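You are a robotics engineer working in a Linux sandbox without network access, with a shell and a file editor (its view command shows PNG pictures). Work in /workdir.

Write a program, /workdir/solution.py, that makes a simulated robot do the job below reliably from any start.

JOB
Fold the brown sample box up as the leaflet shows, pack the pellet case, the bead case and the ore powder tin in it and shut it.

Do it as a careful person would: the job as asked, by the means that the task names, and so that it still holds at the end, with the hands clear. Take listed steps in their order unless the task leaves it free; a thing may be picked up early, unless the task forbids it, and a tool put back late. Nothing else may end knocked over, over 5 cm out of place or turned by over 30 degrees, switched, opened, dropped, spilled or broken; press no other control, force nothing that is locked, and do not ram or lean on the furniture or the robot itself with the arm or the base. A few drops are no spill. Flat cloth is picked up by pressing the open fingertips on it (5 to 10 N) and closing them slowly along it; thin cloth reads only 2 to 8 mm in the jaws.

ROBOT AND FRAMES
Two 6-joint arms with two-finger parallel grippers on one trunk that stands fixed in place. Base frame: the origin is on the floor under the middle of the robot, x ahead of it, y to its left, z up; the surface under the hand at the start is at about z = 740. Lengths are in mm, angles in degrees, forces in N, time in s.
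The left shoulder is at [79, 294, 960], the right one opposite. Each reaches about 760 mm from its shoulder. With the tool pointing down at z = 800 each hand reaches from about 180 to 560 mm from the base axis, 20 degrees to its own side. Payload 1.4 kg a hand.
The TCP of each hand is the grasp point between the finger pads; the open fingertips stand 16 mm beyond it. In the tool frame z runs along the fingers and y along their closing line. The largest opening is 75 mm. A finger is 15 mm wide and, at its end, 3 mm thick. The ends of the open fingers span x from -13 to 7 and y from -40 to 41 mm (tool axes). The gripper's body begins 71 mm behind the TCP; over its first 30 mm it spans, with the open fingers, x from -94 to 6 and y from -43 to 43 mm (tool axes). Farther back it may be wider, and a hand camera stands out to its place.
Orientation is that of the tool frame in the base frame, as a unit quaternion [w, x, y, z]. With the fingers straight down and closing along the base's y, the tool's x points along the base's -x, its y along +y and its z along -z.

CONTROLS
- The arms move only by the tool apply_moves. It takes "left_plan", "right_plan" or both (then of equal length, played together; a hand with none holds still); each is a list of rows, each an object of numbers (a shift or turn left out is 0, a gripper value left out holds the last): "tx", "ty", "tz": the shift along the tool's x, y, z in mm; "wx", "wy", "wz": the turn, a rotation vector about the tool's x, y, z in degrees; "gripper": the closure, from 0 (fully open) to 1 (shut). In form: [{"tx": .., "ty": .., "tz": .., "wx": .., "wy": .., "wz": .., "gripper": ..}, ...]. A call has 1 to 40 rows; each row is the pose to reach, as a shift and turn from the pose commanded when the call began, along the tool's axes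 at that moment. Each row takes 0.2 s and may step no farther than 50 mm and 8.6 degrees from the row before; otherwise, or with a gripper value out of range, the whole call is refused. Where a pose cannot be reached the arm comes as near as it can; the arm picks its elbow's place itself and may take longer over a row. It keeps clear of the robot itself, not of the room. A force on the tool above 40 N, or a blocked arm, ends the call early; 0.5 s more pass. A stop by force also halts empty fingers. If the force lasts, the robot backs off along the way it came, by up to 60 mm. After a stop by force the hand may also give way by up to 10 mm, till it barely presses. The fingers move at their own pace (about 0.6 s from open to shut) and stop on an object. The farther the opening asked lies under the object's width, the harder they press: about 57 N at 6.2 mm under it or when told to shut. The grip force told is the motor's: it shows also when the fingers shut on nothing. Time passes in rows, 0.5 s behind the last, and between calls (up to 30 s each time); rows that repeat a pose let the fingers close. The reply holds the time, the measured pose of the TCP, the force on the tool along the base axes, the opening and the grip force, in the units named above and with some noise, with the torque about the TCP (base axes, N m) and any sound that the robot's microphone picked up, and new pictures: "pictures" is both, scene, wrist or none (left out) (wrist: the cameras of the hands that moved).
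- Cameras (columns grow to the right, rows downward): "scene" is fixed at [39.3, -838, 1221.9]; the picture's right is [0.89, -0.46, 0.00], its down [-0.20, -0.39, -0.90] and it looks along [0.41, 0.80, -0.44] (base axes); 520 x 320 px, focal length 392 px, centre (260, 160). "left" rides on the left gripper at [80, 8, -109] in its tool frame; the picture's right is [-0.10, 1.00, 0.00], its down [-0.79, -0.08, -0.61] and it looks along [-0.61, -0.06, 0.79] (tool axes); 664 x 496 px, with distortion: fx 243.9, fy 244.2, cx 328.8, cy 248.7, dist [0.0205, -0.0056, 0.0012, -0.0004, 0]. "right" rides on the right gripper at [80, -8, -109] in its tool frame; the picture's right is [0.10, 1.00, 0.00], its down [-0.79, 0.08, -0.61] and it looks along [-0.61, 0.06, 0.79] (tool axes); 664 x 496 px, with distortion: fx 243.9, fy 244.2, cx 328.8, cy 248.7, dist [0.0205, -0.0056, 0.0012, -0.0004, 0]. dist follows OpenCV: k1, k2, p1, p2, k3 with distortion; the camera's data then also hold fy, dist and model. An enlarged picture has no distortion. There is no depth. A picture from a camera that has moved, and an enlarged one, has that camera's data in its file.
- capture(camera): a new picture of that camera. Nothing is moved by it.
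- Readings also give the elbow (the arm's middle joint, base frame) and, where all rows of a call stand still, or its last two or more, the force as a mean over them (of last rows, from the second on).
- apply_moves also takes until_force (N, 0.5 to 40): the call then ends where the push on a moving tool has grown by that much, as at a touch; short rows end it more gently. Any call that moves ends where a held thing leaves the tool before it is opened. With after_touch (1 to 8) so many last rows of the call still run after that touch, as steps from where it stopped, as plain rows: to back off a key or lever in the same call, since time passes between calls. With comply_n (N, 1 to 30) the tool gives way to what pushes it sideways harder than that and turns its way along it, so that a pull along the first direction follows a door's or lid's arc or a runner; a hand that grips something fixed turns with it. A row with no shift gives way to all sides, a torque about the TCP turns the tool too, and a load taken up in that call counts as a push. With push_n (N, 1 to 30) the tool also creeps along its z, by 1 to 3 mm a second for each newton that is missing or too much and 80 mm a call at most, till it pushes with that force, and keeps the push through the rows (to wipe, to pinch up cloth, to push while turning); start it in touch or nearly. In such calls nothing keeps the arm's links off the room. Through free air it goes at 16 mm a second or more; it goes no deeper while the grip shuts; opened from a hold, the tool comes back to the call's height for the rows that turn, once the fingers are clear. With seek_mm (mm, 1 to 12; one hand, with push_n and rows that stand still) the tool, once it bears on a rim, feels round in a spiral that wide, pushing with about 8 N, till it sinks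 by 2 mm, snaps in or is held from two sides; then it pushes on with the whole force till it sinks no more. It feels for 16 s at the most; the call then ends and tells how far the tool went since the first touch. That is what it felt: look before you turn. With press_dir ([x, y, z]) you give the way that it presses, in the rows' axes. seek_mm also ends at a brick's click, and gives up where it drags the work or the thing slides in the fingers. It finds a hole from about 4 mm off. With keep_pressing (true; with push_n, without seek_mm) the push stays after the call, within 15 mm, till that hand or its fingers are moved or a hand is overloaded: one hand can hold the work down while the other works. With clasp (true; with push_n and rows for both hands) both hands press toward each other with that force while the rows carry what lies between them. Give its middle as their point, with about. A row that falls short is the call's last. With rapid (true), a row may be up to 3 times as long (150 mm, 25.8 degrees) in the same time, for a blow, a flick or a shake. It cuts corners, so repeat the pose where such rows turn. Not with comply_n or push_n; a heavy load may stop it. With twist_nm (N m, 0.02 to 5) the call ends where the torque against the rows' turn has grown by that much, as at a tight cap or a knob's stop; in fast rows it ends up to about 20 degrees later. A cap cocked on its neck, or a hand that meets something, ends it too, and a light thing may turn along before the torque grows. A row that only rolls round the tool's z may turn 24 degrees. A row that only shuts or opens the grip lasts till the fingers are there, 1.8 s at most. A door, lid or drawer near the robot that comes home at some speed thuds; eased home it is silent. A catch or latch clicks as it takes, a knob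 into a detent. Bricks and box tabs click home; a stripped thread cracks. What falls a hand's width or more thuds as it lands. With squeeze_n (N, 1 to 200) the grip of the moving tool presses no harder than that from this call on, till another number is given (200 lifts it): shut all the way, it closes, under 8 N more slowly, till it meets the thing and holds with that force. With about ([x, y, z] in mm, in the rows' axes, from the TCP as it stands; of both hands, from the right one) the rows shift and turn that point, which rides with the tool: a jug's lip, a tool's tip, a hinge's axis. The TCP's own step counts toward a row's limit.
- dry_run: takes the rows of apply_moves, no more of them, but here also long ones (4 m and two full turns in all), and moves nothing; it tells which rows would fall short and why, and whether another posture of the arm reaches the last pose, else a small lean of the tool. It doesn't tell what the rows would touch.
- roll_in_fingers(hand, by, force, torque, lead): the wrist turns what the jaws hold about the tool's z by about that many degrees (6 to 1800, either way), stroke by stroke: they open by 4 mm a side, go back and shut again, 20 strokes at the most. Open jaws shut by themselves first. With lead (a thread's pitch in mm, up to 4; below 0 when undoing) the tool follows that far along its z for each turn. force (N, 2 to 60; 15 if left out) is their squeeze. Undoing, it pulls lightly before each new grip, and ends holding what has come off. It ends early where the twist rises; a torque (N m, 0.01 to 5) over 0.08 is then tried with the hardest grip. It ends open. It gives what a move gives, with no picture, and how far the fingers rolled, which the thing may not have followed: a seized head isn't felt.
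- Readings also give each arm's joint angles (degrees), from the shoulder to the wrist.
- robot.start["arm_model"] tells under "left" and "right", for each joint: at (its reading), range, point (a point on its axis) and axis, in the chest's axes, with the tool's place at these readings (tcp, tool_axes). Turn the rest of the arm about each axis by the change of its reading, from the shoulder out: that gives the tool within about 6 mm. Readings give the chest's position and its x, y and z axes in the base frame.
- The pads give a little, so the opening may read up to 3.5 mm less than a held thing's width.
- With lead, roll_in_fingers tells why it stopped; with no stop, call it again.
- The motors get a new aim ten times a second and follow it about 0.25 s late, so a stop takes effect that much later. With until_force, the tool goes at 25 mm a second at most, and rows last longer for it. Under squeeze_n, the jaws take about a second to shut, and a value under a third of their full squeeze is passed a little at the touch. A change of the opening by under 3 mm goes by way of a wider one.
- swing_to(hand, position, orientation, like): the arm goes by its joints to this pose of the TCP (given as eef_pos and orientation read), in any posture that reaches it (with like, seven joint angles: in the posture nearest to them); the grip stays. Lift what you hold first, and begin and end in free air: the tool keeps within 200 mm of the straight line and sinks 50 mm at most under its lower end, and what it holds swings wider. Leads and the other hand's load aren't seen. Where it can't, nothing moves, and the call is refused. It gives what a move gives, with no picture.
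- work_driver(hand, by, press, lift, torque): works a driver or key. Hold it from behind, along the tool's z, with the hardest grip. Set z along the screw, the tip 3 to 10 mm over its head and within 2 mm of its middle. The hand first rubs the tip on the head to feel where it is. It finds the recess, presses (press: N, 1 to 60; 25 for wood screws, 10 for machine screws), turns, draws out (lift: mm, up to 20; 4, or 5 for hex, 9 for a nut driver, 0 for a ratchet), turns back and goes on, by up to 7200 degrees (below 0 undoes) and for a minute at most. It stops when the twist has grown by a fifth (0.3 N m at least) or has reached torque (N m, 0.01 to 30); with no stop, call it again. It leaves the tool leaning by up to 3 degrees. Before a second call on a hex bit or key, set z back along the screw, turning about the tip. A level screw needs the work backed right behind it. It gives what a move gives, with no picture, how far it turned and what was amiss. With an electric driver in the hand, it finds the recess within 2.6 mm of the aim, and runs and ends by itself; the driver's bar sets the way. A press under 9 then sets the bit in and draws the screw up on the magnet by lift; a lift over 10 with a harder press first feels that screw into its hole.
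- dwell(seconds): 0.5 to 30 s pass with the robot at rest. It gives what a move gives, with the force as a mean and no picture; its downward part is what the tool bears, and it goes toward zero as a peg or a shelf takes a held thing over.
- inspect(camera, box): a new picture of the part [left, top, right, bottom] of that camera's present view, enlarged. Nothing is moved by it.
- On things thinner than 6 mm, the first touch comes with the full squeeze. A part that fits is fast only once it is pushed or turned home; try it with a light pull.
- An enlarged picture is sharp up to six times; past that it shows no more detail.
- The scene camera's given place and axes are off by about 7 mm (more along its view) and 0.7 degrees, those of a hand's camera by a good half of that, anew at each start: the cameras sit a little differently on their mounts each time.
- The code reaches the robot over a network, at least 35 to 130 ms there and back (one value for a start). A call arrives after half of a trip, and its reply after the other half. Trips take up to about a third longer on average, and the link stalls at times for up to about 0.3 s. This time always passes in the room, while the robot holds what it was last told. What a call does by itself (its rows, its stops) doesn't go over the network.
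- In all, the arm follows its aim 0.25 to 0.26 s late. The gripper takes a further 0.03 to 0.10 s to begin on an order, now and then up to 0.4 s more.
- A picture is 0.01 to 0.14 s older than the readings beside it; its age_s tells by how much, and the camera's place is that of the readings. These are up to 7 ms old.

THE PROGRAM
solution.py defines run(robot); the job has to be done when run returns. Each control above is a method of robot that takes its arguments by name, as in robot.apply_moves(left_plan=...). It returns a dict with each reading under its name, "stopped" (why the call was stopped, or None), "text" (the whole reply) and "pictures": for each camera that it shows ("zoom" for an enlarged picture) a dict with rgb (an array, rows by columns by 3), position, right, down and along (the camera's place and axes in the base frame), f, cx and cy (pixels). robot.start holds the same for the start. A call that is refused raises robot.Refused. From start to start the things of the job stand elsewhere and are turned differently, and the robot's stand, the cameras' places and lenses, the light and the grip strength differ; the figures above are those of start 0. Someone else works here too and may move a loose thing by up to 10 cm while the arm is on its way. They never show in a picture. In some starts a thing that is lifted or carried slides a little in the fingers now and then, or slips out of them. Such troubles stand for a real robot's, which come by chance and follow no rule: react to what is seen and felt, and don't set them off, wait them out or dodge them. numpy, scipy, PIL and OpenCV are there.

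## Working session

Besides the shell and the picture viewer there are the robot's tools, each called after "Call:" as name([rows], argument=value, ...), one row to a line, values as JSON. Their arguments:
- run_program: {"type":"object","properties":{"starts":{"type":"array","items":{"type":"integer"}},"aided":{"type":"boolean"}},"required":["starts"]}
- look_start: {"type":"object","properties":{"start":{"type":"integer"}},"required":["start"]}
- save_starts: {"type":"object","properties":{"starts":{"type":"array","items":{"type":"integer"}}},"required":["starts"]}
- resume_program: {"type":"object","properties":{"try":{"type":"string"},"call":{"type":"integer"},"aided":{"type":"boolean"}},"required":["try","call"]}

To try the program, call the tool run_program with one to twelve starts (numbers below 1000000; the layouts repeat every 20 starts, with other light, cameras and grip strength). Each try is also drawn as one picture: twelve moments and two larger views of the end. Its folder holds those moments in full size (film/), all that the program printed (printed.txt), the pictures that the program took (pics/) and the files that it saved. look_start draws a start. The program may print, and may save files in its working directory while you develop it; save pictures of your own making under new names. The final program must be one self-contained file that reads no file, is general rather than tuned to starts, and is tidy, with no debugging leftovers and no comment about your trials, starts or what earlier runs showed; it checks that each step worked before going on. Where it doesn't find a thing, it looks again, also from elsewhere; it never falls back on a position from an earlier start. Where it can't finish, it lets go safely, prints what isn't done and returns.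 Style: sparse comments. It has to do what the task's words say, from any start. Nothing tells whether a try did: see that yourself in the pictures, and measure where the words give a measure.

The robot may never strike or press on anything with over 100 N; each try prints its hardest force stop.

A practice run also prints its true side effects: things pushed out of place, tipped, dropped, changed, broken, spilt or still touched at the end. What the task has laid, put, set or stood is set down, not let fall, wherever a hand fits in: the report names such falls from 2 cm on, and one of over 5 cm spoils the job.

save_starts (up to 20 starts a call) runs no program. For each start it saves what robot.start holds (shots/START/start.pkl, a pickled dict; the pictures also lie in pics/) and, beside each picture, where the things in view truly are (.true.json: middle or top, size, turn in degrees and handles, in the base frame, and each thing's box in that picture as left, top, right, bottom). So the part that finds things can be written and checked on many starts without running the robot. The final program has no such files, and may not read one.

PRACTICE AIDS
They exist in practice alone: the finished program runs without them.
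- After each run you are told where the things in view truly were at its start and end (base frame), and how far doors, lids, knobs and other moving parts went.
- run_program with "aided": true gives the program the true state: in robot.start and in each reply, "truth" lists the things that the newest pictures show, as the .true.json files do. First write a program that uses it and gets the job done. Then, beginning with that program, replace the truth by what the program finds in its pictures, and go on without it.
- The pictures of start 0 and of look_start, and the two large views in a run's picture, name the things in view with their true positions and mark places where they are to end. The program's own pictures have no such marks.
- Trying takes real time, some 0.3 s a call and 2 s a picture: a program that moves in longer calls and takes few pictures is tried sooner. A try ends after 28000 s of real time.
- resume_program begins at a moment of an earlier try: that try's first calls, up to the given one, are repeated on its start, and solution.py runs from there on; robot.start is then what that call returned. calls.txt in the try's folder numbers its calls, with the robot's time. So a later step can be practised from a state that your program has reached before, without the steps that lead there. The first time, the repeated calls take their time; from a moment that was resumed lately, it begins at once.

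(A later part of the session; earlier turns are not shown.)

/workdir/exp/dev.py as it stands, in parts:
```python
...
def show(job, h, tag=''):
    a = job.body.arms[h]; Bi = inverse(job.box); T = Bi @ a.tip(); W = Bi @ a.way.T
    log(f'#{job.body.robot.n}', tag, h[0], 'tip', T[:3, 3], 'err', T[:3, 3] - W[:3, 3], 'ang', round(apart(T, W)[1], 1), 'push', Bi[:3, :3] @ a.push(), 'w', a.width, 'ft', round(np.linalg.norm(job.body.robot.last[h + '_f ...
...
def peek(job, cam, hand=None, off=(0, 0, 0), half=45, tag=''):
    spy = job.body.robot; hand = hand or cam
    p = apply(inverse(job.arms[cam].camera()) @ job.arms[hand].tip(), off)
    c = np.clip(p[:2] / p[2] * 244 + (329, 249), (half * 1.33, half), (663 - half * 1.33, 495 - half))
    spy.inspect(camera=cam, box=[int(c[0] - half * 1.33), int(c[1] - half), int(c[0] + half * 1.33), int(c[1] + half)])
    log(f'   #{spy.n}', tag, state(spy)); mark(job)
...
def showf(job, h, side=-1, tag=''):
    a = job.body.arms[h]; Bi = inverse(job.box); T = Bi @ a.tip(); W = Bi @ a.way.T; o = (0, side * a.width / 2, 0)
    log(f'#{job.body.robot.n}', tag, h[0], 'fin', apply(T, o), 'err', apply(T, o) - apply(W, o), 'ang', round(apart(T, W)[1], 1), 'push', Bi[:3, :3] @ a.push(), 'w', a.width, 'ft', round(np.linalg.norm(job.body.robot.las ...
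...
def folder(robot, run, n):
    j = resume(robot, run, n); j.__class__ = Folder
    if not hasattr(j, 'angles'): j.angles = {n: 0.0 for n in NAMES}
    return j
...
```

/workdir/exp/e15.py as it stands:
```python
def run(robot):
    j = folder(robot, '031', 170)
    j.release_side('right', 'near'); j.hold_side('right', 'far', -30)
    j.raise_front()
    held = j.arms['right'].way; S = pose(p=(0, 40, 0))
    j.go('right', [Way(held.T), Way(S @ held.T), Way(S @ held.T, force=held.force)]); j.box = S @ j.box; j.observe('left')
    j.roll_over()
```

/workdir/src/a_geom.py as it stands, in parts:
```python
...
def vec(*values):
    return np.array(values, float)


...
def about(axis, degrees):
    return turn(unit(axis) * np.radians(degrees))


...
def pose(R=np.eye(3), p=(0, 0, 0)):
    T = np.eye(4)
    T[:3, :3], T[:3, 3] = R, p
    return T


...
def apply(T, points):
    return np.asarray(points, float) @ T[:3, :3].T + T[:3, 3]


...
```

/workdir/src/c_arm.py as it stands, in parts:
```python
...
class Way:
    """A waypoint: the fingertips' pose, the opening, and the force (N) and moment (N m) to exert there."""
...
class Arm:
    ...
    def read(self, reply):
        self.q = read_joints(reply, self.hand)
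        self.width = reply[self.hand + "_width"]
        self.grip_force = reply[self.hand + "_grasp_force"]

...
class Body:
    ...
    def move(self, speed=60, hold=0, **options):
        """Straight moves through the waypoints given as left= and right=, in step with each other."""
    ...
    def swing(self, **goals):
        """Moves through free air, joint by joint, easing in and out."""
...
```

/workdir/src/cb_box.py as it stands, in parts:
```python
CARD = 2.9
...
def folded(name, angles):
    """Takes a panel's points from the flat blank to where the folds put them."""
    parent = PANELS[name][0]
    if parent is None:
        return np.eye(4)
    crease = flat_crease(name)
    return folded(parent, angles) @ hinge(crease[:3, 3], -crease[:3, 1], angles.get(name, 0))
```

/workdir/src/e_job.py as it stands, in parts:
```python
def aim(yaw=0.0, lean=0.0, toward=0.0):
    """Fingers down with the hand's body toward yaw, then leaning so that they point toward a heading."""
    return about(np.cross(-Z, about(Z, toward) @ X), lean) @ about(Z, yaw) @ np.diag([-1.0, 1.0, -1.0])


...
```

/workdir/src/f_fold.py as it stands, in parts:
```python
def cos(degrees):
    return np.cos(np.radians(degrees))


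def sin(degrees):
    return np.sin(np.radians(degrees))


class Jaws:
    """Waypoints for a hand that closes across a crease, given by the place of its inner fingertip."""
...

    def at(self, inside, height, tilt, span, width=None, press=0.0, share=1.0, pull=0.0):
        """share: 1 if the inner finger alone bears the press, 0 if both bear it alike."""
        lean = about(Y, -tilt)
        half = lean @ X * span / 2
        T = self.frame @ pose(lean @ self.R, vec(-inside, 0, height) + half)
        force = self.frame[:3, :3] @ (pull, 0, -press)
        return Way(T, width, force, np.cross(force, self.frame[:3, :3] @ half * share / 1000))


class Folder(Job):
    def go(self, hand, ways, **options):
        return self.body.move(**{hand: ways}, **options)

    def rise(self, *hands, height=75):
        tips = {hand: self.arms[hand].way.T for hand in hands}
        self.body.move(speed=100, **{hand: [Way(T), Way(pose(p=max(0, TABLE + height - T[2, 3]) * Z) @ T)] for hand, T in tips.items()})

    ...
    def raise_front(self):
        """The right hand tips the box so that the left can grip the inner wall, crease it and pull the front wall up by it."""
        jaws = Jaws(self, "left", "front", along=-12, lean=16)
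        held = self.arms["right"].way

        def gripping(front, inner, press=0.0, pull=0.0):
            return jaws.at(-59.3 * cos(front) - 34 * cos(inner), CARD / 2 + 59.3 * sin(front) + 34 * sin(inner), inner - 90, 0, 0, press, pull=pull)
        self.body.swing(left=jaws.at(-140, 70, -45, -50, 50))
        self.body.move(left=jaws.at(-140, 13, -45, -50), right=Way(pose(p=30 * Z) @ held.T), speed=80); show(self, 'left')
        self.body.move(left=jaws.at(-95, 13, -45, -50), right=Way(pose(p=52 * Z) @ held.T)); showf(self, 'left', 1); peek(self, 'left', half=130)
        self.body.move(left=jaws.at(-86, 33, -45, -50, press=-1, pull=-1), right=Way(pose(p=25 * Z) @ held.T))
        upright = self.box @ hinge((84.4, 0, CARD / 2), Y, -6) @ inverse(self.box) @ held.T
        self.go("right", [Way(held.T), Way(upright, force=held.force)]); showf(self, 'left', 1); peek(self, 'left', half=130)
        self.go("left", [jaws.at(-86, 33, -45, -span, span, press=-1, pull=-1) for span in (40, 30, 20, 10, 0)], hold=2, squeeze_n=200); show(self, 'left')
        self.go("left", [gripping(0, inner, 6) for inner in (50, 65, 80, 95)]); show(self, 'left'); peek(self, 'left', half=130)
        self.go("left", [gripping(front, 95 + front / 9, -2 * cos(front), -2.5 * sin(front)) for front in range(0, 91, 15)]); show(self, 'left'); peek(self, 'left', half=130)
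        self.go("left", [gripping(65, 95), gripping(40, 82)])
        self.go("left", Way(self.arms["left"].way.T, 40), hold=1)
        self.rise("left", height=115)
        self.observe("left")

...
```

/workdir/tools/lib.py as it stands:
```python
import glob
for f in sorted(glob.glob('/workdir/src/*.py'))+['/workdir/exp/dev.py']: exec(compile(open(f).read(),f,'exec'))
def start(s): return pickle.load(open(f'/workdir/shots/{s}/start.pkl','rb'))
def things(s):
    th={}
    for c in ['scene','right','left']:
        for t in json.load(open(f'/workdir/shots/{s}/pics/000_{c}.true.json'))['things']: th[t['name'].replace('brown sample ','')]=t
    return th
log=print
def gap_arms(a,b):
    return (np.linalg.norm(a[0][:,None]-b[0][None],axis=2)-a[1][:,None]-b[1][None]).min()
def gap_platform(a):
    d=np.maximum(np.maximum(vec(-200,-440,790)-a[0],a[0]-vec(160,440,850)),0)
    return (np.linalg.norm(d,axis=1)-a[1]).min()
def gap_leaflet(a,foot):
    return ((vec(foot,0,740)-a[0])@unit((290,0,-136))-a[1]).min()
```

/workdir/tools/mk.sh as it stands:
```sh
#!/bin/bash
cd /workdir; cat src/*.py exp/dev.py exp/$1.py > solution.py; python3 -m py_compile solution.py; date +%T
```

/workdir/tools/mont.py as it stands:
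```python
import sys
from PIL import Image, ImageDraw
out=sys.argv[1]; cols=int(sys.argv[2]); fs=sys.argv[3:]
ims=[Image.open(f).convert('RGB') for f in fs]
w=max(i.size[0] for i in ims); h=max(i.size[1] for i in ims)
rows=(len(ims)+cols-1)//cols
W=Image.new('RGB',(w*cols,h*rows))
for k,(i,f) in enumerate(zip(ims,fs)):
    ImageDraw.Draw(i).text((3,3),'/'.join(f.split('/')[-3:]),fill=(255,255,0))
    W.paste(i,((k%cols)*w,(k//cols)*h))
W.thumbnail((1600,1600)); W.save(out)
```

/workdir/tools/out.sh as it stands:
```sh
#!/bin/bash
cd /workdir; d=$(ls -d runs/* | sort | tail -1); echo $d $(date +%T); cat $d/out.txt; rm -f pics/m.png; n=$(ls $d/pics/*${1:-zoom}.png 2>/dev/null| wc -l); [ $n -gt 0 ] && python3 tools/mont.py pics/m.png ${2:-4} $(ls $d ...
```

View /workdir/pics/m.png

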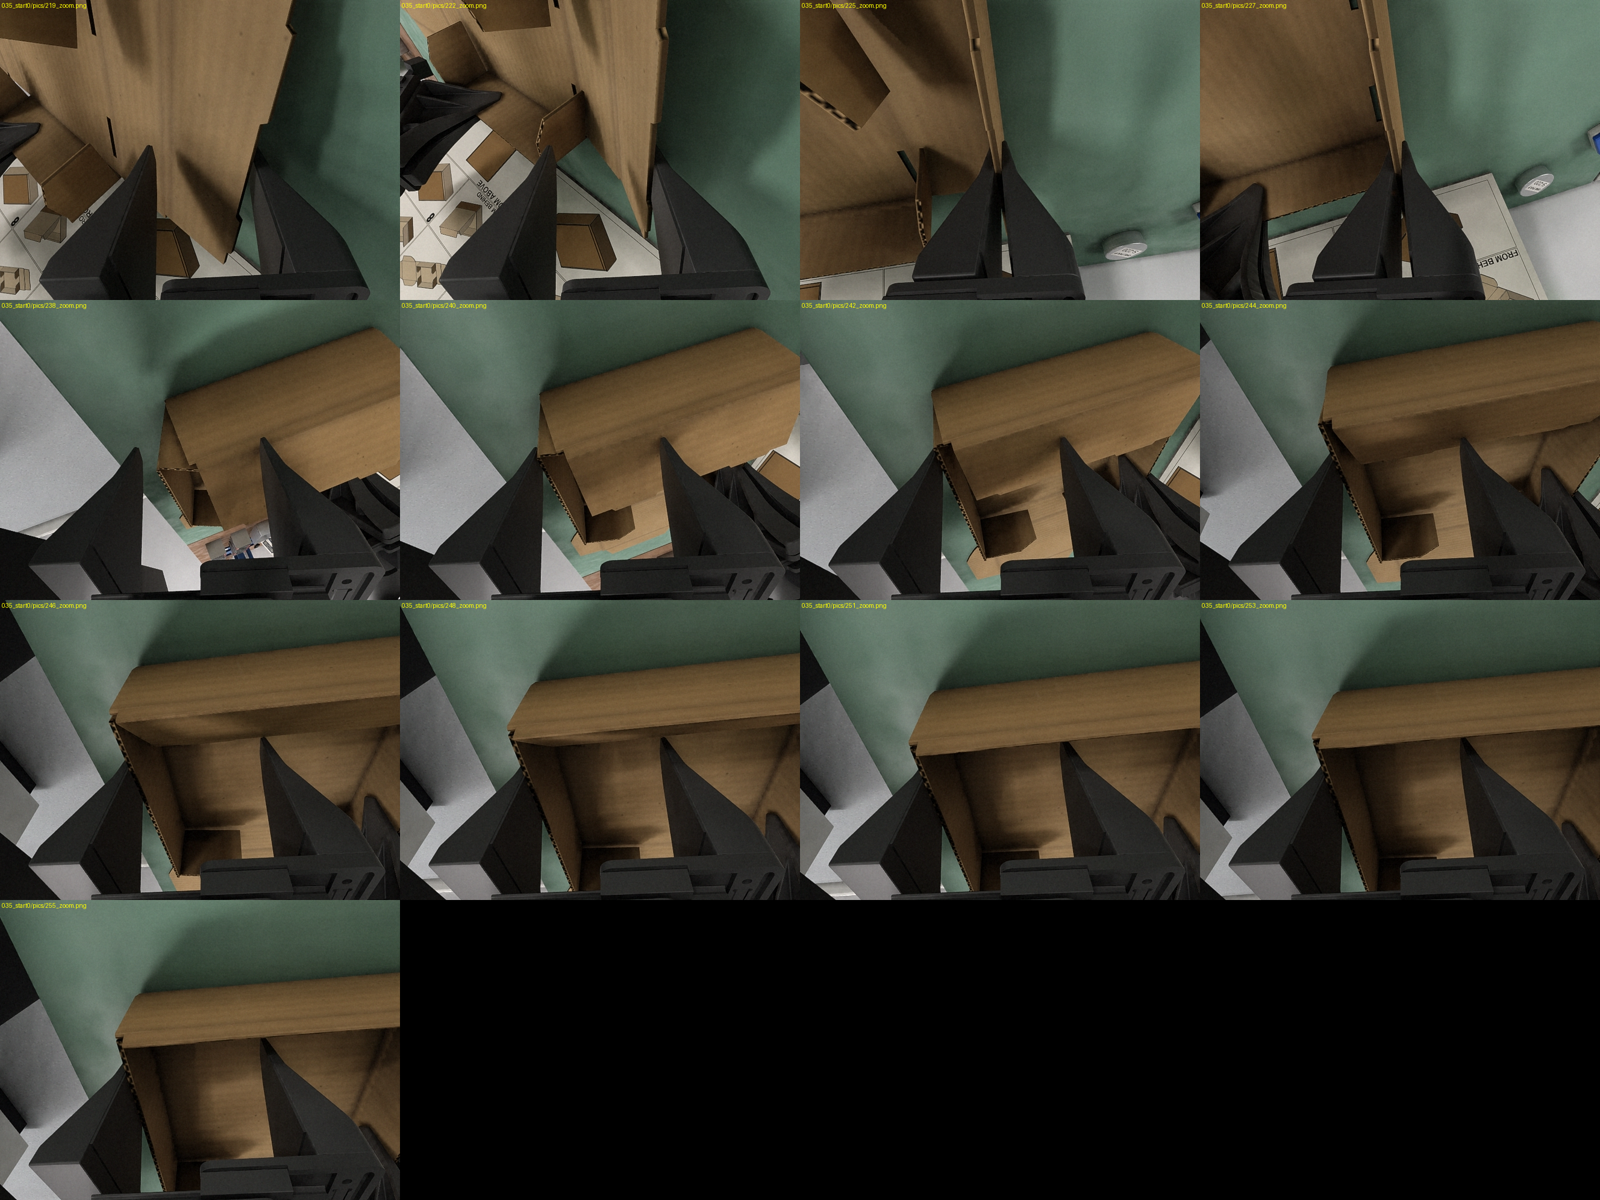

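```bash
cd /workdir
python3 - <<'E'
s=open('src/f_fold.py').read()
a=s.index('''        self.go("left", [jaws.at(-86, 33, -45, -span''')
s=s[:a]+'''        self.go("left", [jaws.at(-93 * cos(a), 93 * sin(a), -45, -span, span, press=-1, pull=-1) for a, span in ((26, 40), (31, 30), (36, 20), (41, 10), (44, 0))], hold=2, squeeze_n=200); show(self, 'left'); peek(self, 'left', half=130)
        self.go("left", [pushing(front, 8, 0, 1.7) for front in (50, 63, 76, 88)]); show(self, 'left'); peek(self, 'left', half=130)
        self.go("left", [pushing(90, top, min(30, top), 3.5) for top in (12, 24, 36, 48, 60, 70)]); show(self, 'left'); peek(self, 'left', half=130)
        self.go("left", [pushing(88, 55, 30, 1), pushing(65, 42, 30, 0), pushing(42, 25, 30, 0)])
        self.rise("left", height=115)
        self.observe("left")

    def roll_over(self):
        """One finger holds the near side upright while the other rolls the inner wall over the ears till its tabs click."""
        def at(front, rolled, lean, side, push):
            top = min(rolled, 90)
            normal = vec(0, -sin(front + rolled), cos(front + rolled))
            tip = apply(folded("inner", {"front": front, "top": top, "inner": rolled - top}), (0, 185, CARD / 2)) - 6 * normal
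            tilt = np.degrees(np.arcsin(np.clip(tip[2] - 40, 0, 29) / 74))
            half = 37 * vec(cos(tilt), 0, sin(tilt))
            way = self.at(tip + (2 * half[0] - side) * X - half, about(Y, -tilt) @ aim(-90, lean, -90), 74, push * normal + 3 * X * (side < 90))
            way.moment = self.box[:3, :3] @ np.cross(half / 1000, push * normal)
            return way
        held = self.arms["right"].way
        first = at(35, 22, 45, 110, 0)
        self.body.swing(left=Way(pose(p=50 * Z) @ first.T, 74))
        self.go("left", first, speed=100)
        self.go("left", [at(45, 28, 45, 110, 0), at(60, 35, 40, 110, 1), at(75, 42, 32, 110, 2), at(90, 52, 26, 110, 2.5), at(90, 64, 22, 110, 3)]); show(self, 'left'); peek(self, 'left', half=150)
        for stage in ((90, 72, 18, 86, 3.2), (90, 86, 14, 86, 3.5), (90, 104, 10, 86, 4), (90, 124, 5, 86, 4), (90, 146, 0, 86, 4), (90, 165, 0, 86, 4), (90, 180, -3, 86, 4.5), (90, 180, -3, 86, 8)):
            way = at(*stage)
            self.body.move(left=way, right=Way(held.T, force=way.force * (0, -1, 0) - 16 * Z), speed=40)
            show(self, 'left'); peek(self, 'left', half=150)
        self.body.move(left=[at(90, 160, 0, 91, 0), at(90, 120, 5, 95, 0), at(90, 60, 10, 110, 0)], right=held)
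        self.observe("left")
'''
a=s.index("        def gripping("); b=s.index("        self.body.swing(left=jaws.at(-140, 70")
s=s[:a]+'''        def pushing(front, top, span, push):
            inner = front + top
            out, up = 53.3 * cos(front) + 40 * cos(inner) + 2 * sin(inner), 53.3 * sin(front) + 40 * sin(inner) - 2 * cos(inner)
            return jaws.at(-out, up + CARD / 2, min(inner - 90, 0), -span, span, -push * cos(inner), pull=-push * sin(inner))
'''+s[b:]
open('src/f_fold.py','w').write(s)
E
python3 tools/pre.py e15; tools/mk.sh e15
```

```text
checked; leads over limit: {}
02:44:03
```

Call:
resume_program(try="031_start0", call=170, aided=true)

```text
start 0: the program ran to its end; ended at 399 s after 46 calls; force stops 0; side effects: sample box left side is still touched; picture: runs/036_start0/film.png
truly, at the start (base frame, mm): brown sample box middle [387.0, -86.0, 741.0], turned -175.0 degrees; pellet case middle [370.0, 231.0, 749.0], turned 29.0 degrees; brown sample box inside top [387.0, -88.0, 743.0], turned -175.0 degrees; bead case middle [542.0, 243.0, 749.0], turned -145.0 degrees; ore powder tin middle [607.0, 152.0, 749.0], turned -128.0 degrees; brown sample box inner wall middle [371.0, 88.0, 741.0], turned to -0.0 degrees (shut 90.0, open 0.0); brown sample box right side middle [277.0, -96.0, 741.0], turned to -0.0 degrees (shut 90.0, open 0.0); brown sample box right front ear middle [266.0, 18.0, 741.0], turned to -0.0 degrees (shut 90.0, open 0.0); brown sample box wall top middle [374.0, 59.0, 741.0], turned to -0.0 degrees (shut 90.0, open 0.0); brown sample box front wall middle [376.0, 29.0, 741.0], turned to -0.0 degrees (shut 90.0, open 0.0); brown sample box right back ear middle [288.0, -211.0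, 741.0], turned to 0.0 degrees (shut 90.0, open 0.0); brown sample box left front ear middle [486.0, 39.0, 741.0], turned to -0.0 degrees (shut 90.0, open 0.0); brown sample box back wall middle [398.0, -201.0, 741.0], turned to -0.0 degrees (shut 90.0, open 0.0); brown sample box left side middle [497.0, -76.0, 741.0], turned to -0.0 degrees (shut 90.0, open 0.0); brown sample box right lid wing middle [308.0, -324.0, 741.0], turned to 0.0 degrees (shut 90.0, open 0.0); brown sample box left back ear middle [508.0, -190.0, 741.0], turned to 0.0 degrees (shut 90.0, open 0.0)
truly, at the end (base frame, mm): brown sample box middle [362.0, -93.0, 741.0], turned 179.0 degrees; pellet case middle [370.0, 231.0, 749.0], turned 29.0 degrees; brown sample box inside top [362.0, -95.0, 743.0], turned 179.0 degrees; bead case middle [542.0, 243.0, 749.0], turned -145.0 degrees; ore powder tin middle [607.0, 152.0, 749.0], turned -128.0 degrees; brown sample box left side middle [447.0, -95.0, 768.0], turned to 88.2 degrees (shut 90.0, open 0.0); brown sample box left back ear middle [416.0, -181.0, 769.0], turned to 87.9 degrees (shut 90.0, open 0.0); brown sample box right front ear middle [298.0, 1.0, 776.0], turned to 74.9 degrees (shut 90.0, open 0.0); brown sample box right side middle [269.0, -92.0, 767.0], turned to 71.2 degrees (shut 90.0, open 0.0); brown sample box inner wall middle [364.0, 8.0, 807.0], turned to 33.1 degrees (shut 90.0, open 0.0); brown sample box wall top middle [364.0, 28.0, 786.0], turned to 53.1 degrees (shut 90.0, open 0.0); brown sample box back wall middle [360.0, -209.0, 741.0], turned to 0.1 degrees (shut 90.0, open 0.0); brown sample box front wall middle [364.0, 13.0, 762.0], turned to 51.4 degrees (shut 90.0, open 0.0); brown sample box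 left front ear middle [419.0, -6.0, 769.0], turned to 85.9 degrees (shut 90.0, open 0.0); brown sample box right back ear middle [296.0, -179.0, 776.0], turned to 88.1 degrees (shut 90.0, open 0.0); sample box leaflet middle [627.0, -130.0, 885.0], turned -90.0 degrees
truly, parts that move: brown sample box inner wall turns from 90 (shut) to 0 (open) degrees: -0 at the start, -0 to 67.2 on the way, 33.1 at the end; brown sample box right side turns from 90 (shut) to 0 (open) degrees: -0 at the start, -0 to 91.4 on the way, 71.2 at the end; brown sample box right front ear turns from 90 (shut) to 0 (open) degrees: -0 at the start, -0 to 111.4 on the way, 74.9 at the end; brown sample box wall top turns from 90 (shut) to 0 (open) degrees: -0 at the start, -0 to 93.8 on the way, 53.1 at the end; brown sample box front wall turns from 90 (shut) to 0 (open) degrees: -0 at the start, -0 to 90.5 on the way, 51.4 at the end; brown sample box right back ear turns from 90 (shut) to 0 (open) degrees: 0 at the start, 0 to 88.2 on the way, 88.1 at the end; brown sample box left front ear turns from 90 (shut) to 0 (open) degrees: -0 at the start, -0 to 90.2 on the way, 85.9 at the end; brown sample box back wall turns from 90 (shut) to 0 (open) degrees: -0 at the start, -1.2 to 0.1 on the way, 0.1 at the end
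```

```bash
cd /workdir && tools/out.sh
```

```text
runs/036_start0 02:47:28
#176 hold r tip [ 84.4 -27.5  17.6] err [-2.6  2.5 -6.4] ang 1.1 push [ -0.1  -0.7 -11.2] w 1.9 ft 10
#178  l tip [ 10.1 209.3  28.3] err [-1.9 -2.3 -2.4] ang 0.8 push [0.  1.1 0.9] w 49.9 ft 2
#179  l fin [ 12.4 182.   11.1] err [ 0.4 -2.3 -1.9] ang 0.7 push [ 0.6 -0.7 -1.4] w 49.9 ft 3
   #180  t 358.3 box [368.0, -136.0, 772.0] -179.0 15 Rs=70.9 Ls=68.1 Rfe=74.7 Lfe=78.7 Rbe=88.1 Lbe=87.9 fw=0.6 bw=-0.5
#182  l fin [ 10.5 174.7  29.6] err [-1.5 -0.7 -3.3] ang 0.6 push [-0.  -0.4  0.7] w 50.2 ft 4
   #183  t 361.5 box [363.0, -134.0, 741.0] -179.0 0 Rs=70.9 Ls=89.1 Rfe=74.7 Lfe=78.7 Rbe=88.1 Lbe=87.9 fw=16.4 top=7.7 iw=6.6
#184  l tip [  9.  159.8  56.1] err [-3.   3.6 -8.5] ang 1.3 push [-0.1 -0.9  1.8] w 2.2 ft 4
   #185  t 363.6 box [362.0, -135.0, 742.0] -179.0 0 Rs=70.9 Ls=88.4 Rfe=74.7 Lfe=82.7 Rbe=88.1 Lbe=87.9 fw=31 top=8.2 iw=6.9
#186  l tip [ 7.2 92.8 89.8] err [-4.8  3.9 -4.9] ang 1.3 push [ 0.  -1.6  1. ] w 2.2 ft 9
   #187  t 366.5 box [362.0, -134.0, 742.0] -179.0 0 Rs=67.7 Ls=88.6 Rfe=87.9 Lfe=89.3 Rbe=88.1 Lbe=87.9 fw=86 top=3.3 iw=1.9
#188  l tip [ 9.4 42.2 72.3] err [-2.6  4.8  2. ] ang 1.6 push [ 1.  -2.6 -5.8] w 30.7 ft 8
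   #189  t 368.7 box [362.0, -135.0, 741.0] -179.0 0 Rs=70.7 Ls=88.6 Rfe=111.4 Lfe=90.2 Rbe=88.1 Lbe=87.9 fw=90.5 top=51.3 iw=13.1
   #192 OBS t 372.9 box [362.0, -134.0, 741.0] -179.0 0 Rs=70.6 Ls=88.6 Rfe=74.8 Lfe=85.7 Rbe=88.1 Lbe=87.9 fw=47 top=23.4 iw=1.5
   #194 OBS t 376.0 box [359.0, -96.0, 741.0] -179.0 0 Rs=70.6 Ls=87.8 Rfe=74.8 Lfe=84.8 Rbe=88.1 Lbe=87.9 fw=46.2 top=23.4 iw=1.4
#197  l tip [-76.8  56.9  61.2] err [-0.8  3.1 -3. ] ang 0.3 push [-1.4 -0.3 -1.4] w 73.9 ft 6
   #198  t 386.4 box [358.0, -96.0, 741.0] -179.0 0 Rs=69.6 Ls=87.9 Rfe=109.7 Lfe=90.1 Rbe=88.1 Lbe=87.9 fw=90.5 top=49.8 iw=10.5
#199  l tip [-54.4  51.5  56. ] err [-2.4  0.7 -3. ] ang 0.5 push [ 3.2 -0.4 -4.2] w 73.9 ft 8
   #200  t 387.9 box [359.0, -96.0, 741.0] -179.0 0 Rs=85.9 Ls=87.9 Rfe=93.9 Lfe=90.1 Rbe=88.1 Lbe=87.9 fw=90.5 top=59.1 iw=10.7
#201  l tip [-52.3  49.6  51.3] err [-1.3  2.2 -0.6] ang 0.8 push [ 2.4 -0.1 -5.5] w 73.7 ft 5
   #202  t 389.0 box [359.0, -96.0, 741.0] -179.0 0 Rs=87.3 Ls=88.2 Rfe=93 Lfe=90 Rbe=88.1 Lbe=87.9 fw=90.5 top=68.9 iw=11.8
#203  l tip [-49.5  47.9  46.8] err [0.  1.4 0.9] ang 0.9 push [ 2.4  0.8 -6.8] w 73.7 ft 9
   #204  t 390.2 box [359.0, -96.0, 742.0] -179.0 0 Rs=88.5 Ls=88.8 Rfe=93.2 Lfe=90 Rbe=88.1 Lbe=87.9 fw=90.4 top=83.2 iw=14.2
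#205  l tip [-47.3  50.1  43.6] err [1.7 0.3 4.2] ang 1.2 push [ 2.   2.2 -6.6] w 73.4 ft 8
   #206  t 391.5 box [359.0, -96.0, 742.0] -179.0 0 Rs=89.4 Ls=89.2 Rfe=92.7 Lfe=89.8 Rbe=88.1 Lbe=87.9 fw=90.2 top=91.2 iw=23.6
#207  l tip [-45.2  58.4  34.2] err [3.8 0.5 6.2] ang 1.1 push [ 2.2  3.6 -4.5] w 73.9 ft 8
   #208  t 392.6 box [359.0, -96.0, 742.0] -180.0 0 Rs=90 Ls=89.3 Rfe=89.6 Lfe=89.6 Rbe=88.1 Lbe=87.9 fw=89.9 top=93 iw=42.4
#209  l tip [-45.   60.2  29.3] err [ 4.  -7.9  8.2] ang 2.6 push [ 2.8  4.8 -5.2] w 73.9 ft 8
   #210  t 393.6 box [360.0, -95.0, 742.0] 180.0 0 Rs=91.4 Ls=89.3 Rfe=89.6 Lfe=89.5 Rbe=88.1 Lbe=87.9 fw=89.5 top=93.2 iw=50.4
#211  l tip [-42.9  64.5  28.3] err [  6.1 -12.8  10. ] ang 3.4 push [ 2.7  6.6 -3.8] w 73.9 ft 7
   #212  t 394.7 box [361.0, -94.0, 742.0] 179.0 0 Rs=91.3 Ls=89.4 Rfe=89.6 Lfe=89.5 Rbe=88.1 Lbe=87.9 fw=89 top=93.5 iw=55.1
#213  l tip [-39.5  73.   26. ] err [ 9.5 -4.3  7.7] ang 2.7 push [ 1.7  9.  -3.5] w 73.9 ft 9
   #214  t 395.7 box [363.0, -92.0, 742.0] 178.0 0 Rs=90.8 Ls=89.4 Rfe=89.6 Lfe=89.6 Rbe=88.1 Lbe=87.9 fw=88.9 top=93.8 iw=67.2
   #216 OBS t 398.6 box [362.0, -93.0, 741.0] 179.0 0 Rs=71.2 Ls=88.2 Rfe=74.9 Lfe=85.9 Rbe=88.1 Lbe=87.9 fw=51.4 top=53.1 iw=33.1
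```

View /workdir/pics/m.png

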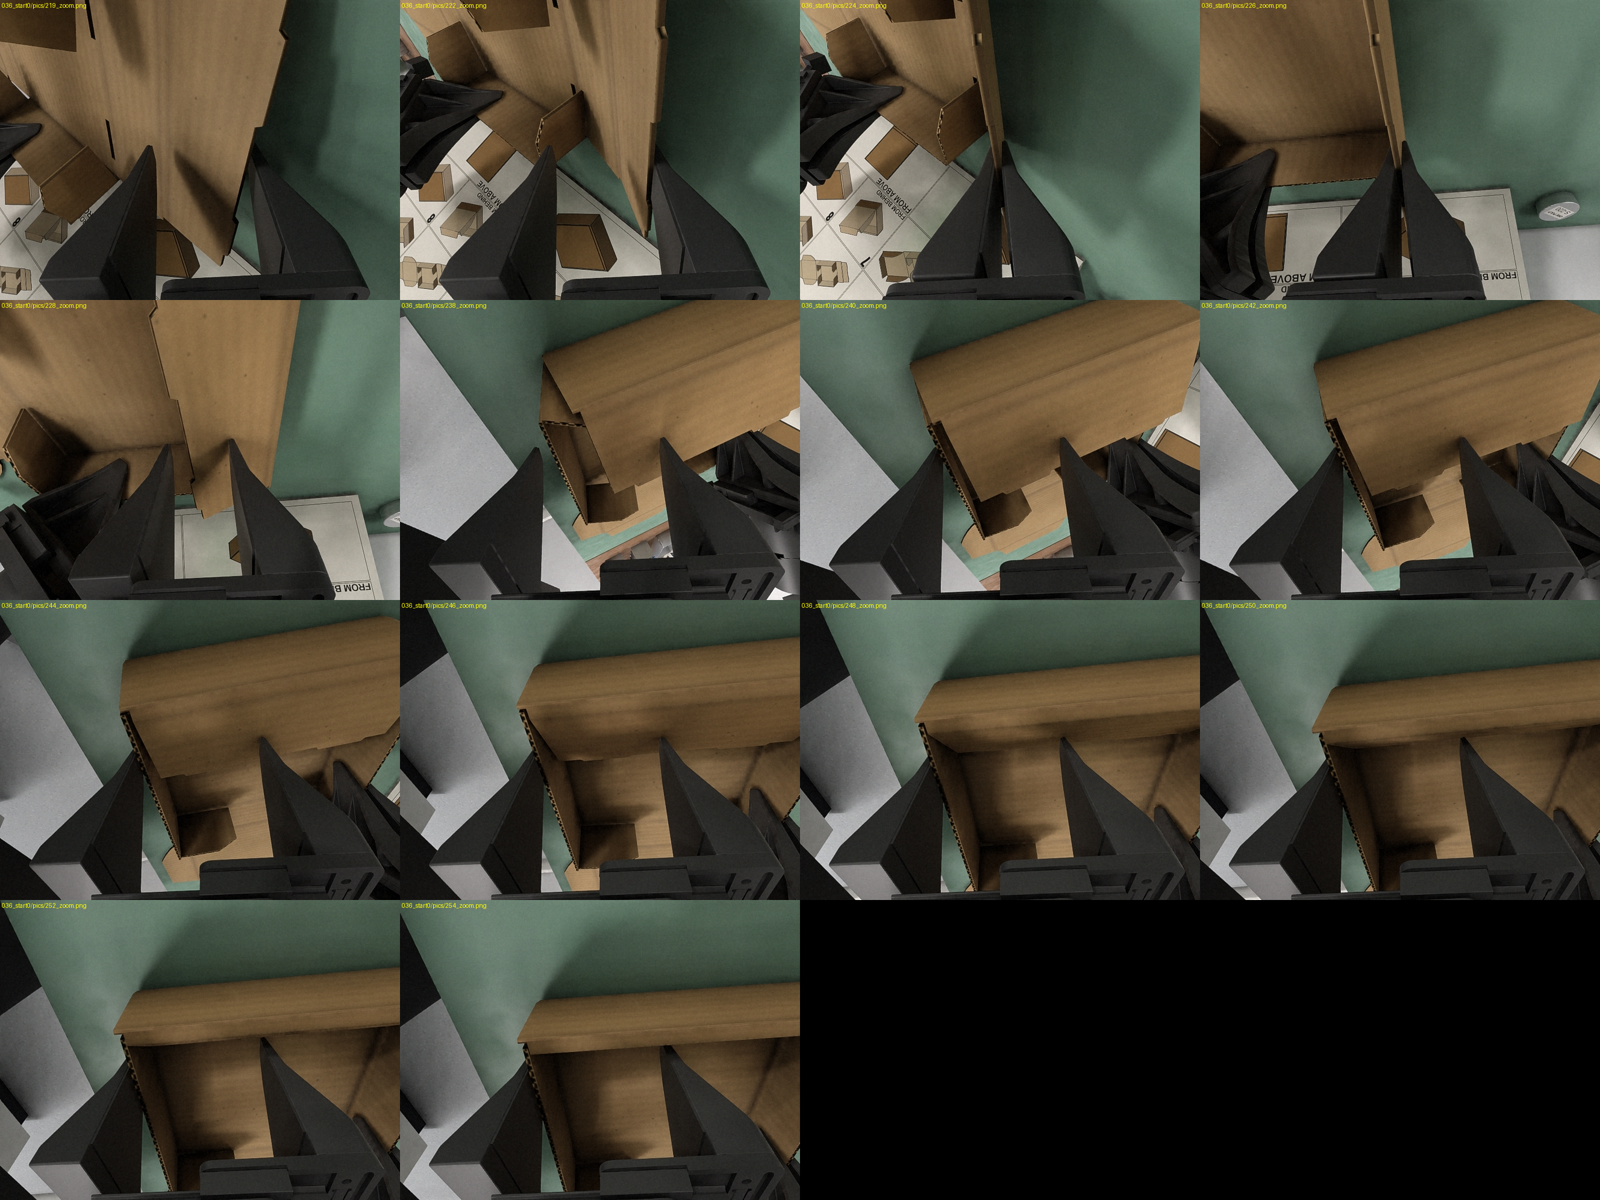

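```bash
cd /workdir && python3 - <<'E'
s=open('src/f_fold.py').read()
s=s.replace("""(0, 185, CARD / 2)) - 6 * normal""","""(0, 189, 0)) + (0, -6, 2)""")
s=s.replace("(90, 104, 10, 86, 4), (90, 124, 5, 86, 4), (90, 146, 0, 86, 4), (90, 165, 0, 86, 4), (90, 180, -3, 86, 4.5), (90, 180, -3, 86, 8))","(90, 104, 10, 86, 4.5), (90, 124, 5, 86, 5), (90, 146, 0, 93, 5), (90, 165, -4, 93, 5), (90, 180, -6, 93, 5.5), (90, 180, -6, 93, 9))")
s=s.replace("at(90, 160, 0, 91, 0)","at(90, 160, 0, 93, 0)")
open('src/f_fold.py','w').write(s)
open('exp/e16.py','w').write('''def run(robot):
    j = folder(robot, '036', 194)
    j.roll_over()
''')
E
python3 tools/pre.py e15; tools/mk.sh e15
```

```text
checked; leads over limit: {}
02:47:56
```

Call:
resume_program(try="031_start0", call=170, aided=true)

```text
start 0: the program ran to its end; ended at 399 s after 46 calls; force stops 0; side effects: sample box left side is still touched; picture: runs/037_start0/film.png
truly, at the start (base frame, mm): brown sample box middle [387.0, -86.0, 741.0], turned -175.0 degrees; pellet case middle [370.0, 231.0, 749.0], turned 29.0 degrees; brown sample box inside top [387.0, -88.0, 743.0], turned -175.0 degrees; bead case middle [542.0, 243.0, 749.0], turned -145.0 degrees; ore powder tin middle [607.0, 152.0, 749.0], turned -128.0 degrees; brown sample box inner wall middle [371.0, 88.0, 741.0], turned to -0.0 degrees (shut 90.0, open 0.0); brown sample box right side middle [277.0, -96.0, 741.0], turned to -0.0 degrees (shut 90.0, open 0.0); brown sample box right front ear middle [266.0, 18.0, 741.0], turned to -0.0 degrees (shut 90.0, open 0.0); brown sample box wall top middle [374.0, 59.0, 741.0], turned to -0.0 degrees (shut 90.0, open 0.0); brown sample box front wall middle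 [376.0, 29.0, 741.0], turned to -0.0 degrees (shut 90.0, open 0.0); brown sample box right back ear middle [288.0, -211.0, 741.0], turned to 0.0 degrees (shut 90.0, open 0.0); brown sample box left front ear middle [486.0, 39.0, 741.0], turned to -0.0 degrees (shut 90.0, open 0.0); brown sample box back wall middle [398.0, -201.0, 741.0], turned to -0.0 degrees (shut 90.0, open 0.0); brown sample box left side middle [497.0, -76.0, 741.0], turned to -0.0 degrees (shut 90.0, open 0.0); brown sample box right lid wing middle [308.0, -324.0, 741.0], turned to 0.0 degrees (shut 90.0, open 0.0); brown sample box left back ear middle [508.0, -190.0, 741.0], turned to 0.0 degrees (shut 90.0, open 0.0)
truly, at the end (base frame, mm): brown sample box middle [362.0, -91.0, 741.0], turned 179.0 degrees; pellet case middle [370.0, 231.0, 749.0], turned 29.0 degrees; brown sample box inside top [362.0, -93.0, 743.0], turned 179.0 degrees; bead case middle [542.0, 243.0, 749.0], turned -145.0 degrees; ore powder tin middle [607.0, 152.0, 749.0], turned -128.0 degrees; brown sample box left side middle [447.0, -92.0, 768.0], turned to 88.2 degrees (shut 90.0, open 0.0); brown sample box left back ear middle [416.0, -179.0, 769.0], turned to 87.9 degrees (shut 90.0, open 0.0); brown sample box right side middle [269.0, -90.0, 767.0], turned to 71.2 degrees (shut 90.0, open 0.0); brown sample box right front ear middle [298.0, 3.0, 776.0], turned to 74.8 degrees (shut 90.0, open 0.0); brown sample box inner wall middle [363.0, 9.0, 806.0], turned to 36.1 degrees (shut 90.0, open 0.0); brown sample box back wall middle [360.0, -207.0, 741.0], turned to 0.1 degrees (shut 90.0, open 0.0); brown sample box front wall middle [363.0, 15.0, 762.0], turned to 51.2 degrees (shut 90.0, open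 0.0); brown sample box wall top middle [364.0, 30.0, 786.0], turned to 53.6 degrees (shut 90.0, open 0.0); brown sample box left front ear middle [419.0, -4.0, 769.0], turned to 85.9 degrees (shut 90.0, open 0.0); brown sample box right back ear middle [296.0, -177.0, 776.0], turned to 88.0 degrees (shut 90.0, open 0.0); sample box leaflet middle [627.0, -130.0, 885.0], turned -90.0 degrees
truly, parts that move: brown sample box inner wall turns from 90 (shut) to 0 (open) degrees: -0 at the start, -0 to 67.7 on the way, 36.1 at the end; brown sample box right side turns from 90 (shut) to 0 (open) degrees: -0 at the start, -0 to 89.7 on the way, 71.2 at the end; brown sample box right front ear turns from 90 (shut) to 0 (open) degrees: -0 at the start, -0 to 113.2 on the way, 74.8 at the end; brown sample box wall top turns from 90 (shut) to 0 (open) degrees: -0 at the start, -0 to 93.7 on the way, 53.6 at the end; brown sample box front wall turns from 90 (shut) to 0 (open) degrees: -0 at the start, -0 to 90.5 on the way, 51.2 at the end; brown sample box right back ear turns from 90 (shut) to 0 (open) degrees: 0 at the start, 0 to 88.2 on the way, 88 at the end; brown sample box left front ear turns from 90 (shut) to 0 (open) degrees: -0 at the start, -0 to 90.2 on the way, 85.9 at the end; brown sample box back wall turns from 90 (shut) to 0 (open) degrees: -0 at the start, -1.6 to 0.1 on the way, 0.1 at the end
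```

```bash
cd /workdir && tools/out.sh | tail -28
```

```text
   #183  t 361.4 box [364.0, -134.0, 741.0] -179.0 0 Rs=70.9 Ls=89.1 Rfe=74.7 Lfe=78.7 Rbe=88.1 Lbe=87.9 fw=16.7 top=7.6 iw=6.5
#184  l tip [  9.2 161.4  54.5] err [ -2.8   5.2 -10.1] ang 1.7 push [-0.3 -0.7  2.6] w 2.2 ft 3
   #185  t 363.5 box [363.0, -134.0, 741.0] -179.0 0 Rs=70.9 Ls=87.8 Rfe=74.7 Lfe=80.7 Rbe=88.1 Lbe=87.9 fw=28.3 top=10.3 iw=8.1
#186  l tip [ 8.5 92.8 91.2] err [-3.5  3.8 -3.5] ang 1.1 push [ 0.1 -1.7  0.6] w 2.2 ft 9
   #187  t 366.4 box [363.0, -134.0, 742.0] -179.0 0 Rs=67.7 Ls=88.8 Rfe=88 Lfe=89.3 Rbe=88.1 Lbe=87.9 fw=86.3 top=3.1 iw=1.7
#188  l tip [ 8.8 42.5 72.8] err [-3.2  5.1  2.5] ang 1.8 push [ 1.2 -2.7 -6.3] w 30.7 ft 8
   #189  t 368.6 box [364.0, -134.0, 741.0] -179.0 0 Rs=70.4 Ls=88.8 Rfe=110.8 Lfe=90.2 Rbe=88.1 Lbe=87.9 fw=90.5 top=50.4 iw=13
   #192 OBS t 372.7 box [364.0, -134.0, 741.0] -179.0 0 Rs=70.4 Ls=88.9 Rfe=74.8 Lfe=86 Rbe=88.1 Lbe=87.9 fw=47.1 top=23 iw=1.5
   #194 OBS t 375.8 box [361.0, -96.0, 741.0] -179.0 0 Rs=70.4 Ls=88.3 Rfe=74.8 Lfe=85.4 Rbe=88.1 Lbe=87.9 fw=46.4 top=23 iw=1.4
#197  l tip [-77.8  52.8  58.5] err [-1.8 10.5 -5.4] ang 1.5 push [-1.5 -0.9 -0.9] w 73.9 ft 7
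   #198  t 386.2 box [361.0, -96.0, 741.0] -179.0 0 Rs=70.9 Ls=88.4 Rfe=113.2 Lfe=90.1 Rbe=88.1 Lbe=87.9 fw=90.5 top=54 iw=12
#199  l tip [-54.8  41.8  55. ] err [-2.9  2.2 -3. ] ang 0.7 push [ 3.5 -0.7 -5.1] w 73.9 ft 6
   #200  t 387.7 box [361.0, -96.0, 741.0] -179.0 0 Rs=85.3 Ls=88.4 Rfe=95.9 Lfe=90 Rbe=88.1 Lbe=87.9 fw=90.5 top=63.6 iw=10.8
#201  l tip [-51.7  39.   49. ] err [-1.1  1.9 -1.8] ang 1.0 push [ 2.4 -0.2 -5.8] w 73.7 ft 7
   #202  t 388.8 box [361.0, -96.0, 741.0] -179.0 0 Rs=87.5 Ls=88.5 Rfe=94.7 Lfe=90 Rbe=88.1 Lbe=87.9 fw=90.5 top=75.6 iw=11.9
#203  l tip [-48.4  39.3  41.7] err [ 0.9  1.6 -2.5] ang 1.0 push [ 2.   0.9 -6.2] w 73.7 ft 7
   #204  t 390.1 box [361.0, -96.0, 742.0] -179.0 0 Rs=89.1 Ls=89 Rfe=94.2 Lfe=90 Rbe=88.1 Lbe=87.9 fw=90.4 top=89 iw=15.8
#205  l tip [-47.8  46.6  31.7] err [ 1.2  3.6 -3.7] ang 1.2 push [ 1.3  2.9 -4. ] w 73.7 ft 8
   #206  t 391.4 box [361.0, -96.0, 742.0] -179.0 0 Rs=89.7 Ls=89.3 Rfe=92.5 Lfe=89.6 Rbe=88.1 Lbe=87.9 fw=90 top=93 iw=35.1
#207  l tip [-57.1  58.6  23.1] err [-1.1  5.1 -0.9] ang 1.0 push [-0.6  4.1 -2.7] w 73.7 ft 2
   #208  t 392.7 box [361.0, -96.0, 742.0] -179.0 0 Rs=89.7 Ls=89.4 Rfe=91.1 Lfe=89.5 Rbe=88.1 Lbe=87.9 fw=89.4 top=93.7 iw=55.3
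#209  l tip [-57.4  67.   18.6] err [-1.4  1.6  0.5] ang 0.2 push [-0.3  5.2 -1.1] w 73.7 ft 4
   #210  t 393.8 box [361.0, -95.0, 742.0] -180.0 0 Rs=89.6 Ls=89.4 Rfe=89.5 Lfe=89.5 Rbe=88 Lbe=87.9 fw=88.9 top=93.7 iw=67.3
#211  l tip [-56.   68.2  16.3] err [-0.  -7.7 -0. ] ang 2.0 push [-0.2  7.9 -2.6] w 73.7 ft 10
   #212  t 394.8 box [362.0, -93.0, 741.0] 180.0 0 Rs=89.6 Ls=89.4 Rfe=89.5 Lfe=89.5 Rbe=88 Lbe=87.9 fw=88.9 top=93.6 iw=67.4
#213  l tip [-56.   71.6  17.3] err [-0.  -4.3  1. ] ang 1.5 push [-0.3  9.7 -3.7] w 73.7 ft 8
   #214  t 395.9 box [363.0, -90.0, 742.0] 179.0 0 Rs=89.6 Ls=89.4 Rfe=89.5 Lfe=89.5 Rbe=88 Lbe=87.9 fw=88.9 top=93.4 iw=67.7
   #216 OBS t 399.1 box [362.0, -91.0, 741.0] 179.0 0 Rs=71.2 Ls=88.2 Rfe=74.8 Lfe=85.9 Rbe=88 Lbe=87.9 fw=51.2 top=53.6 iw=36.1
```

```bash
cd /workdir
python3 - <<'E'
s=open('src/f_fold.py').read()
s=s.replace("share=1.0, pull=0.0):","share=1.0, pull=0.0, swivel=0.0, along=0.0):")
s=s.replace("lean = about(Y, -tilt)\n","lean = about(Z, swivel) @ about(Y, -tilt)\n").replace("vec(-inside, 0, height) + half","vec(-inside, along, height) + half")
a=s.index('    def roll_over(self):')
s=s[:a]+'''    def roll_over(self):
        """One finger rolls the inner wall over the ears; the other holds the near side upright, then backs the front wall."""
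        jaws = Jaws(self, "left", "front", lean=16)

        def at(front, rolled, along, swivel, tilt, span, push):
            top = min(rolled, 90)
            _, v, height = apply(folded("inner", {"front": front, "top": top, "inner": rolled - top}), (0, 187, -1))
            return jaws.at(89.3 - v, height, -tilt, span, span, -push * cos(front + rolled), pull=-push * sin(front + rolled), swivel=swivel, along=along)
        first = at(35, 20, 52, 0, 45, 30, 0)
        self.body.swing(left=Way(pose(p=50 * Z) @ first.T, 30))
        self.go("left", first, speed=100)
        self.go("left", [at(46, 26, 52, 0, 45, 45, 0), at(68, 36, 52, 15, 35, 74, 1.2), at(90, 48, 52, 45, 15, 74, 2.5), at(90, 54, 52, 65, 15, 74, 3), at(90, 62, 52, 65, 26, 74, 3.5)], speed=80); showf(self, 'left'); peek(self, 'left', half=150)
        for stage in ((90, 72, 42, 65, 28, 52, 3.5), (90, 88, 42, 65, 18, 48, 4), (90, 106, 42, 65, 8, 48, 4.5), (90, 120, 44, 60, 4, 66, 4.5), (90, 124, 44, 30, 4, 66, 4.5), (90, 130, 44, 0, 4, 55, 4.5), (90, 140, 44, 0, 4, 34, 4), (90, 162, 44, 0, 0, 21, 0)):
            self.go("left", at(*stage), speed=70)
            showf(self, 'left'); peek(self, 'left', half=150)
        for n in (15, 25, 40, 200):
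            self.go("left", jaws.at(12, 18, 0, 14, 0), hold=3, squeeze_n=n); showf(self, 'left', tag=self.arms['left'].grip_force); peek(self, 'left', half=150)
        self.go("left", jaws.at(23, 18, 0, 40, 40), hold=1)
        self.rise("left", height=100)
        self.observe("left")
'''
open('src/f_fold.py','w').write(s)
E
python3 tools/pre.py e15; tools/mk.sh e15
```

```text
line [7, 187, 31] arms/platform/leaflet [204.8   4.5  91.7]
02:52:28Traceback (most recent call last):
  File "/workdir/tools/pre.py", line 47, in <module>
    run(None); print('checked; leads over limit:',worst)
    ~~~^^^^^^
  File "e15", line 7, in run
    class Fake:
        ^^^^^^^
  File "/workdir/src/f_fold.py", line 188, in roll_over
    self.go("left", [at(46, 26, 52, 0, 45, 45, 0), at(68, 36, 52, 15, 35, 74, 1.2), at(90, 48, 52, 45, 15, 74, 2.5), at(90, 54, 52, 65, 15, 74, 3), at(90, 62, 52, 65, 26, 74, 3.5)], speed=80); showf(self, 'left'); peek(self, 'left', half=150)
    ~~~~~~~^^^^^^^^^^^^^^^^^^^^^^^^^^^^^^^^^^^^^^^^^^^^^^^^^^^^^^^^^^^^^^^^^^^^^^^^^^^^^^^^^^^^^^^^^^^^^^^^^^^^^^^^^^^^^^^^^^^^^^^^^^^^^^^^^^^^^^^^^^^^^^^^^^^^^^^^^^^^^^^^^^^^^^^^^^^^^^^^^^^^
  File "/workdir/src/f_fold.py", line 31, in go
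    return self.body.move(**{hand: ways}, **options)
           ~~~~~~~~~~~~~~^^^^^^^^^^^^^^^^^^^^^^^^^^^
  File "/workdir/src/c_arm.py", line 201, in move
    raise OutOfReach(f"the {hand} hand cannot reach {way.T[:3, 3].round()} {q}")
OutOfReach: the left hand cannot reach [284. -30. 809.] [ 60.   24.4 112.2  36.  111.5 116.5]
```

```bash
cd /workdir && python3 - <<'E'
s=open('src/f_fold.py').read()
s=s.replace("share=1.0, pull=0.0, swivel=0.0, along=0.0):","share=1.0, pull=0.0):")
s=s.replace("lean = about(Z, swivel) @ about(Y, -tilt)\n","lean = about(Y, -tilt)\n").replace("vec(-inside, along, height) + half","vec(-inside, 0, height) + half")
a=s.index('    def roll_over(self):')
s=s[:a]+'''    def roll_over(self):
        """One finger rolls the inner wall over the ears; the other holds the near side upright, then backs the front wall."""
        def at(front, rolled, u, lean, tilt, swivel, span, push, hold=0):
            top = min(rolled, 90)
            tip = apply(folded("inner", {"front": front, "top": top, "inner": rolled - top}), (u, 188, -1)) - 5 * cos(swivel) * Y
            R = about(Z, -swivel) @ about(Y, -tilt)
            force = push * vec(0, -sin(front + rolled), cos(front + rolled))
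            way = self.at(tip - R @ X * span / 2, R @ aim(-90, lean, -90), span, force + hold * X)
            way.moment = self.box[:3, :3] @ np.cross(R @ X * span / 2000, force)
            return way
        first = at(35, 22, -42, 45, 15, 0, 74, 0)
        self.body.swing(left=Way(pose(p=50 * Z) @ first.T, 74))
        self.go("left", first, speed=100)
        self.go("left", [at(45, 28, -42, 45, 20, 0, 74, 0), at(68, 38, -42, 36, 23, 0, 74, 1.5), at(90, 52, -42, 26, 23, 0, 74, 2.5), at(90, 64, -42, 22, 24, 0, 74, 3)], speed=80); showf(self, 'left', 1); peek(self, 'left', half=150)
        for stage in ((90, 72, -28, 18, 26, 0, 64, 3.2, 3), (90, 88, -28, 12, 16, 0, 60, 3.5, 2.5), (90, 108, -28, 6, 4, 0, 60, 4.5, 2.5), (90, 122, -30, 4, 0, 8, 74, 4.5), (90, 126, -30, 2, 0, 45, 74, 4.5), (90, 130, -30, 0, 0, 80, 60, 4.5), (90, 140, -30, 0, 0, 80, 36, 4), (90, 160, -30, 0, 0, 80, 23, 0)):
            self.go("left", at(*stage), speed=70)
            showf(self, 'left', 1); peek(self, 'left', half=150)
        way = at(90, 172, -30, 0, 0, 80, 14, 0)
        for n in (15, 25, 40, 200):
            self.go("left", Way(pose(p=4 * Z) @ way.T, 0), hold=3, squeeze_n=n); showf(self, 'left', 1, tag=self.arms['left'].grip_force); peek(self, 'left', half=150)
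        self.go("left", Way(way.T, 40), hold=1)
        self.rise("left", height=100)
        self.observe("left")
'''
open('src/f_fold.py','w').write(s)
E
python3 tools/pre.py e15; tools/mk.sh e15
```

```text
checked; leads over limit: {}
02:52:48
```

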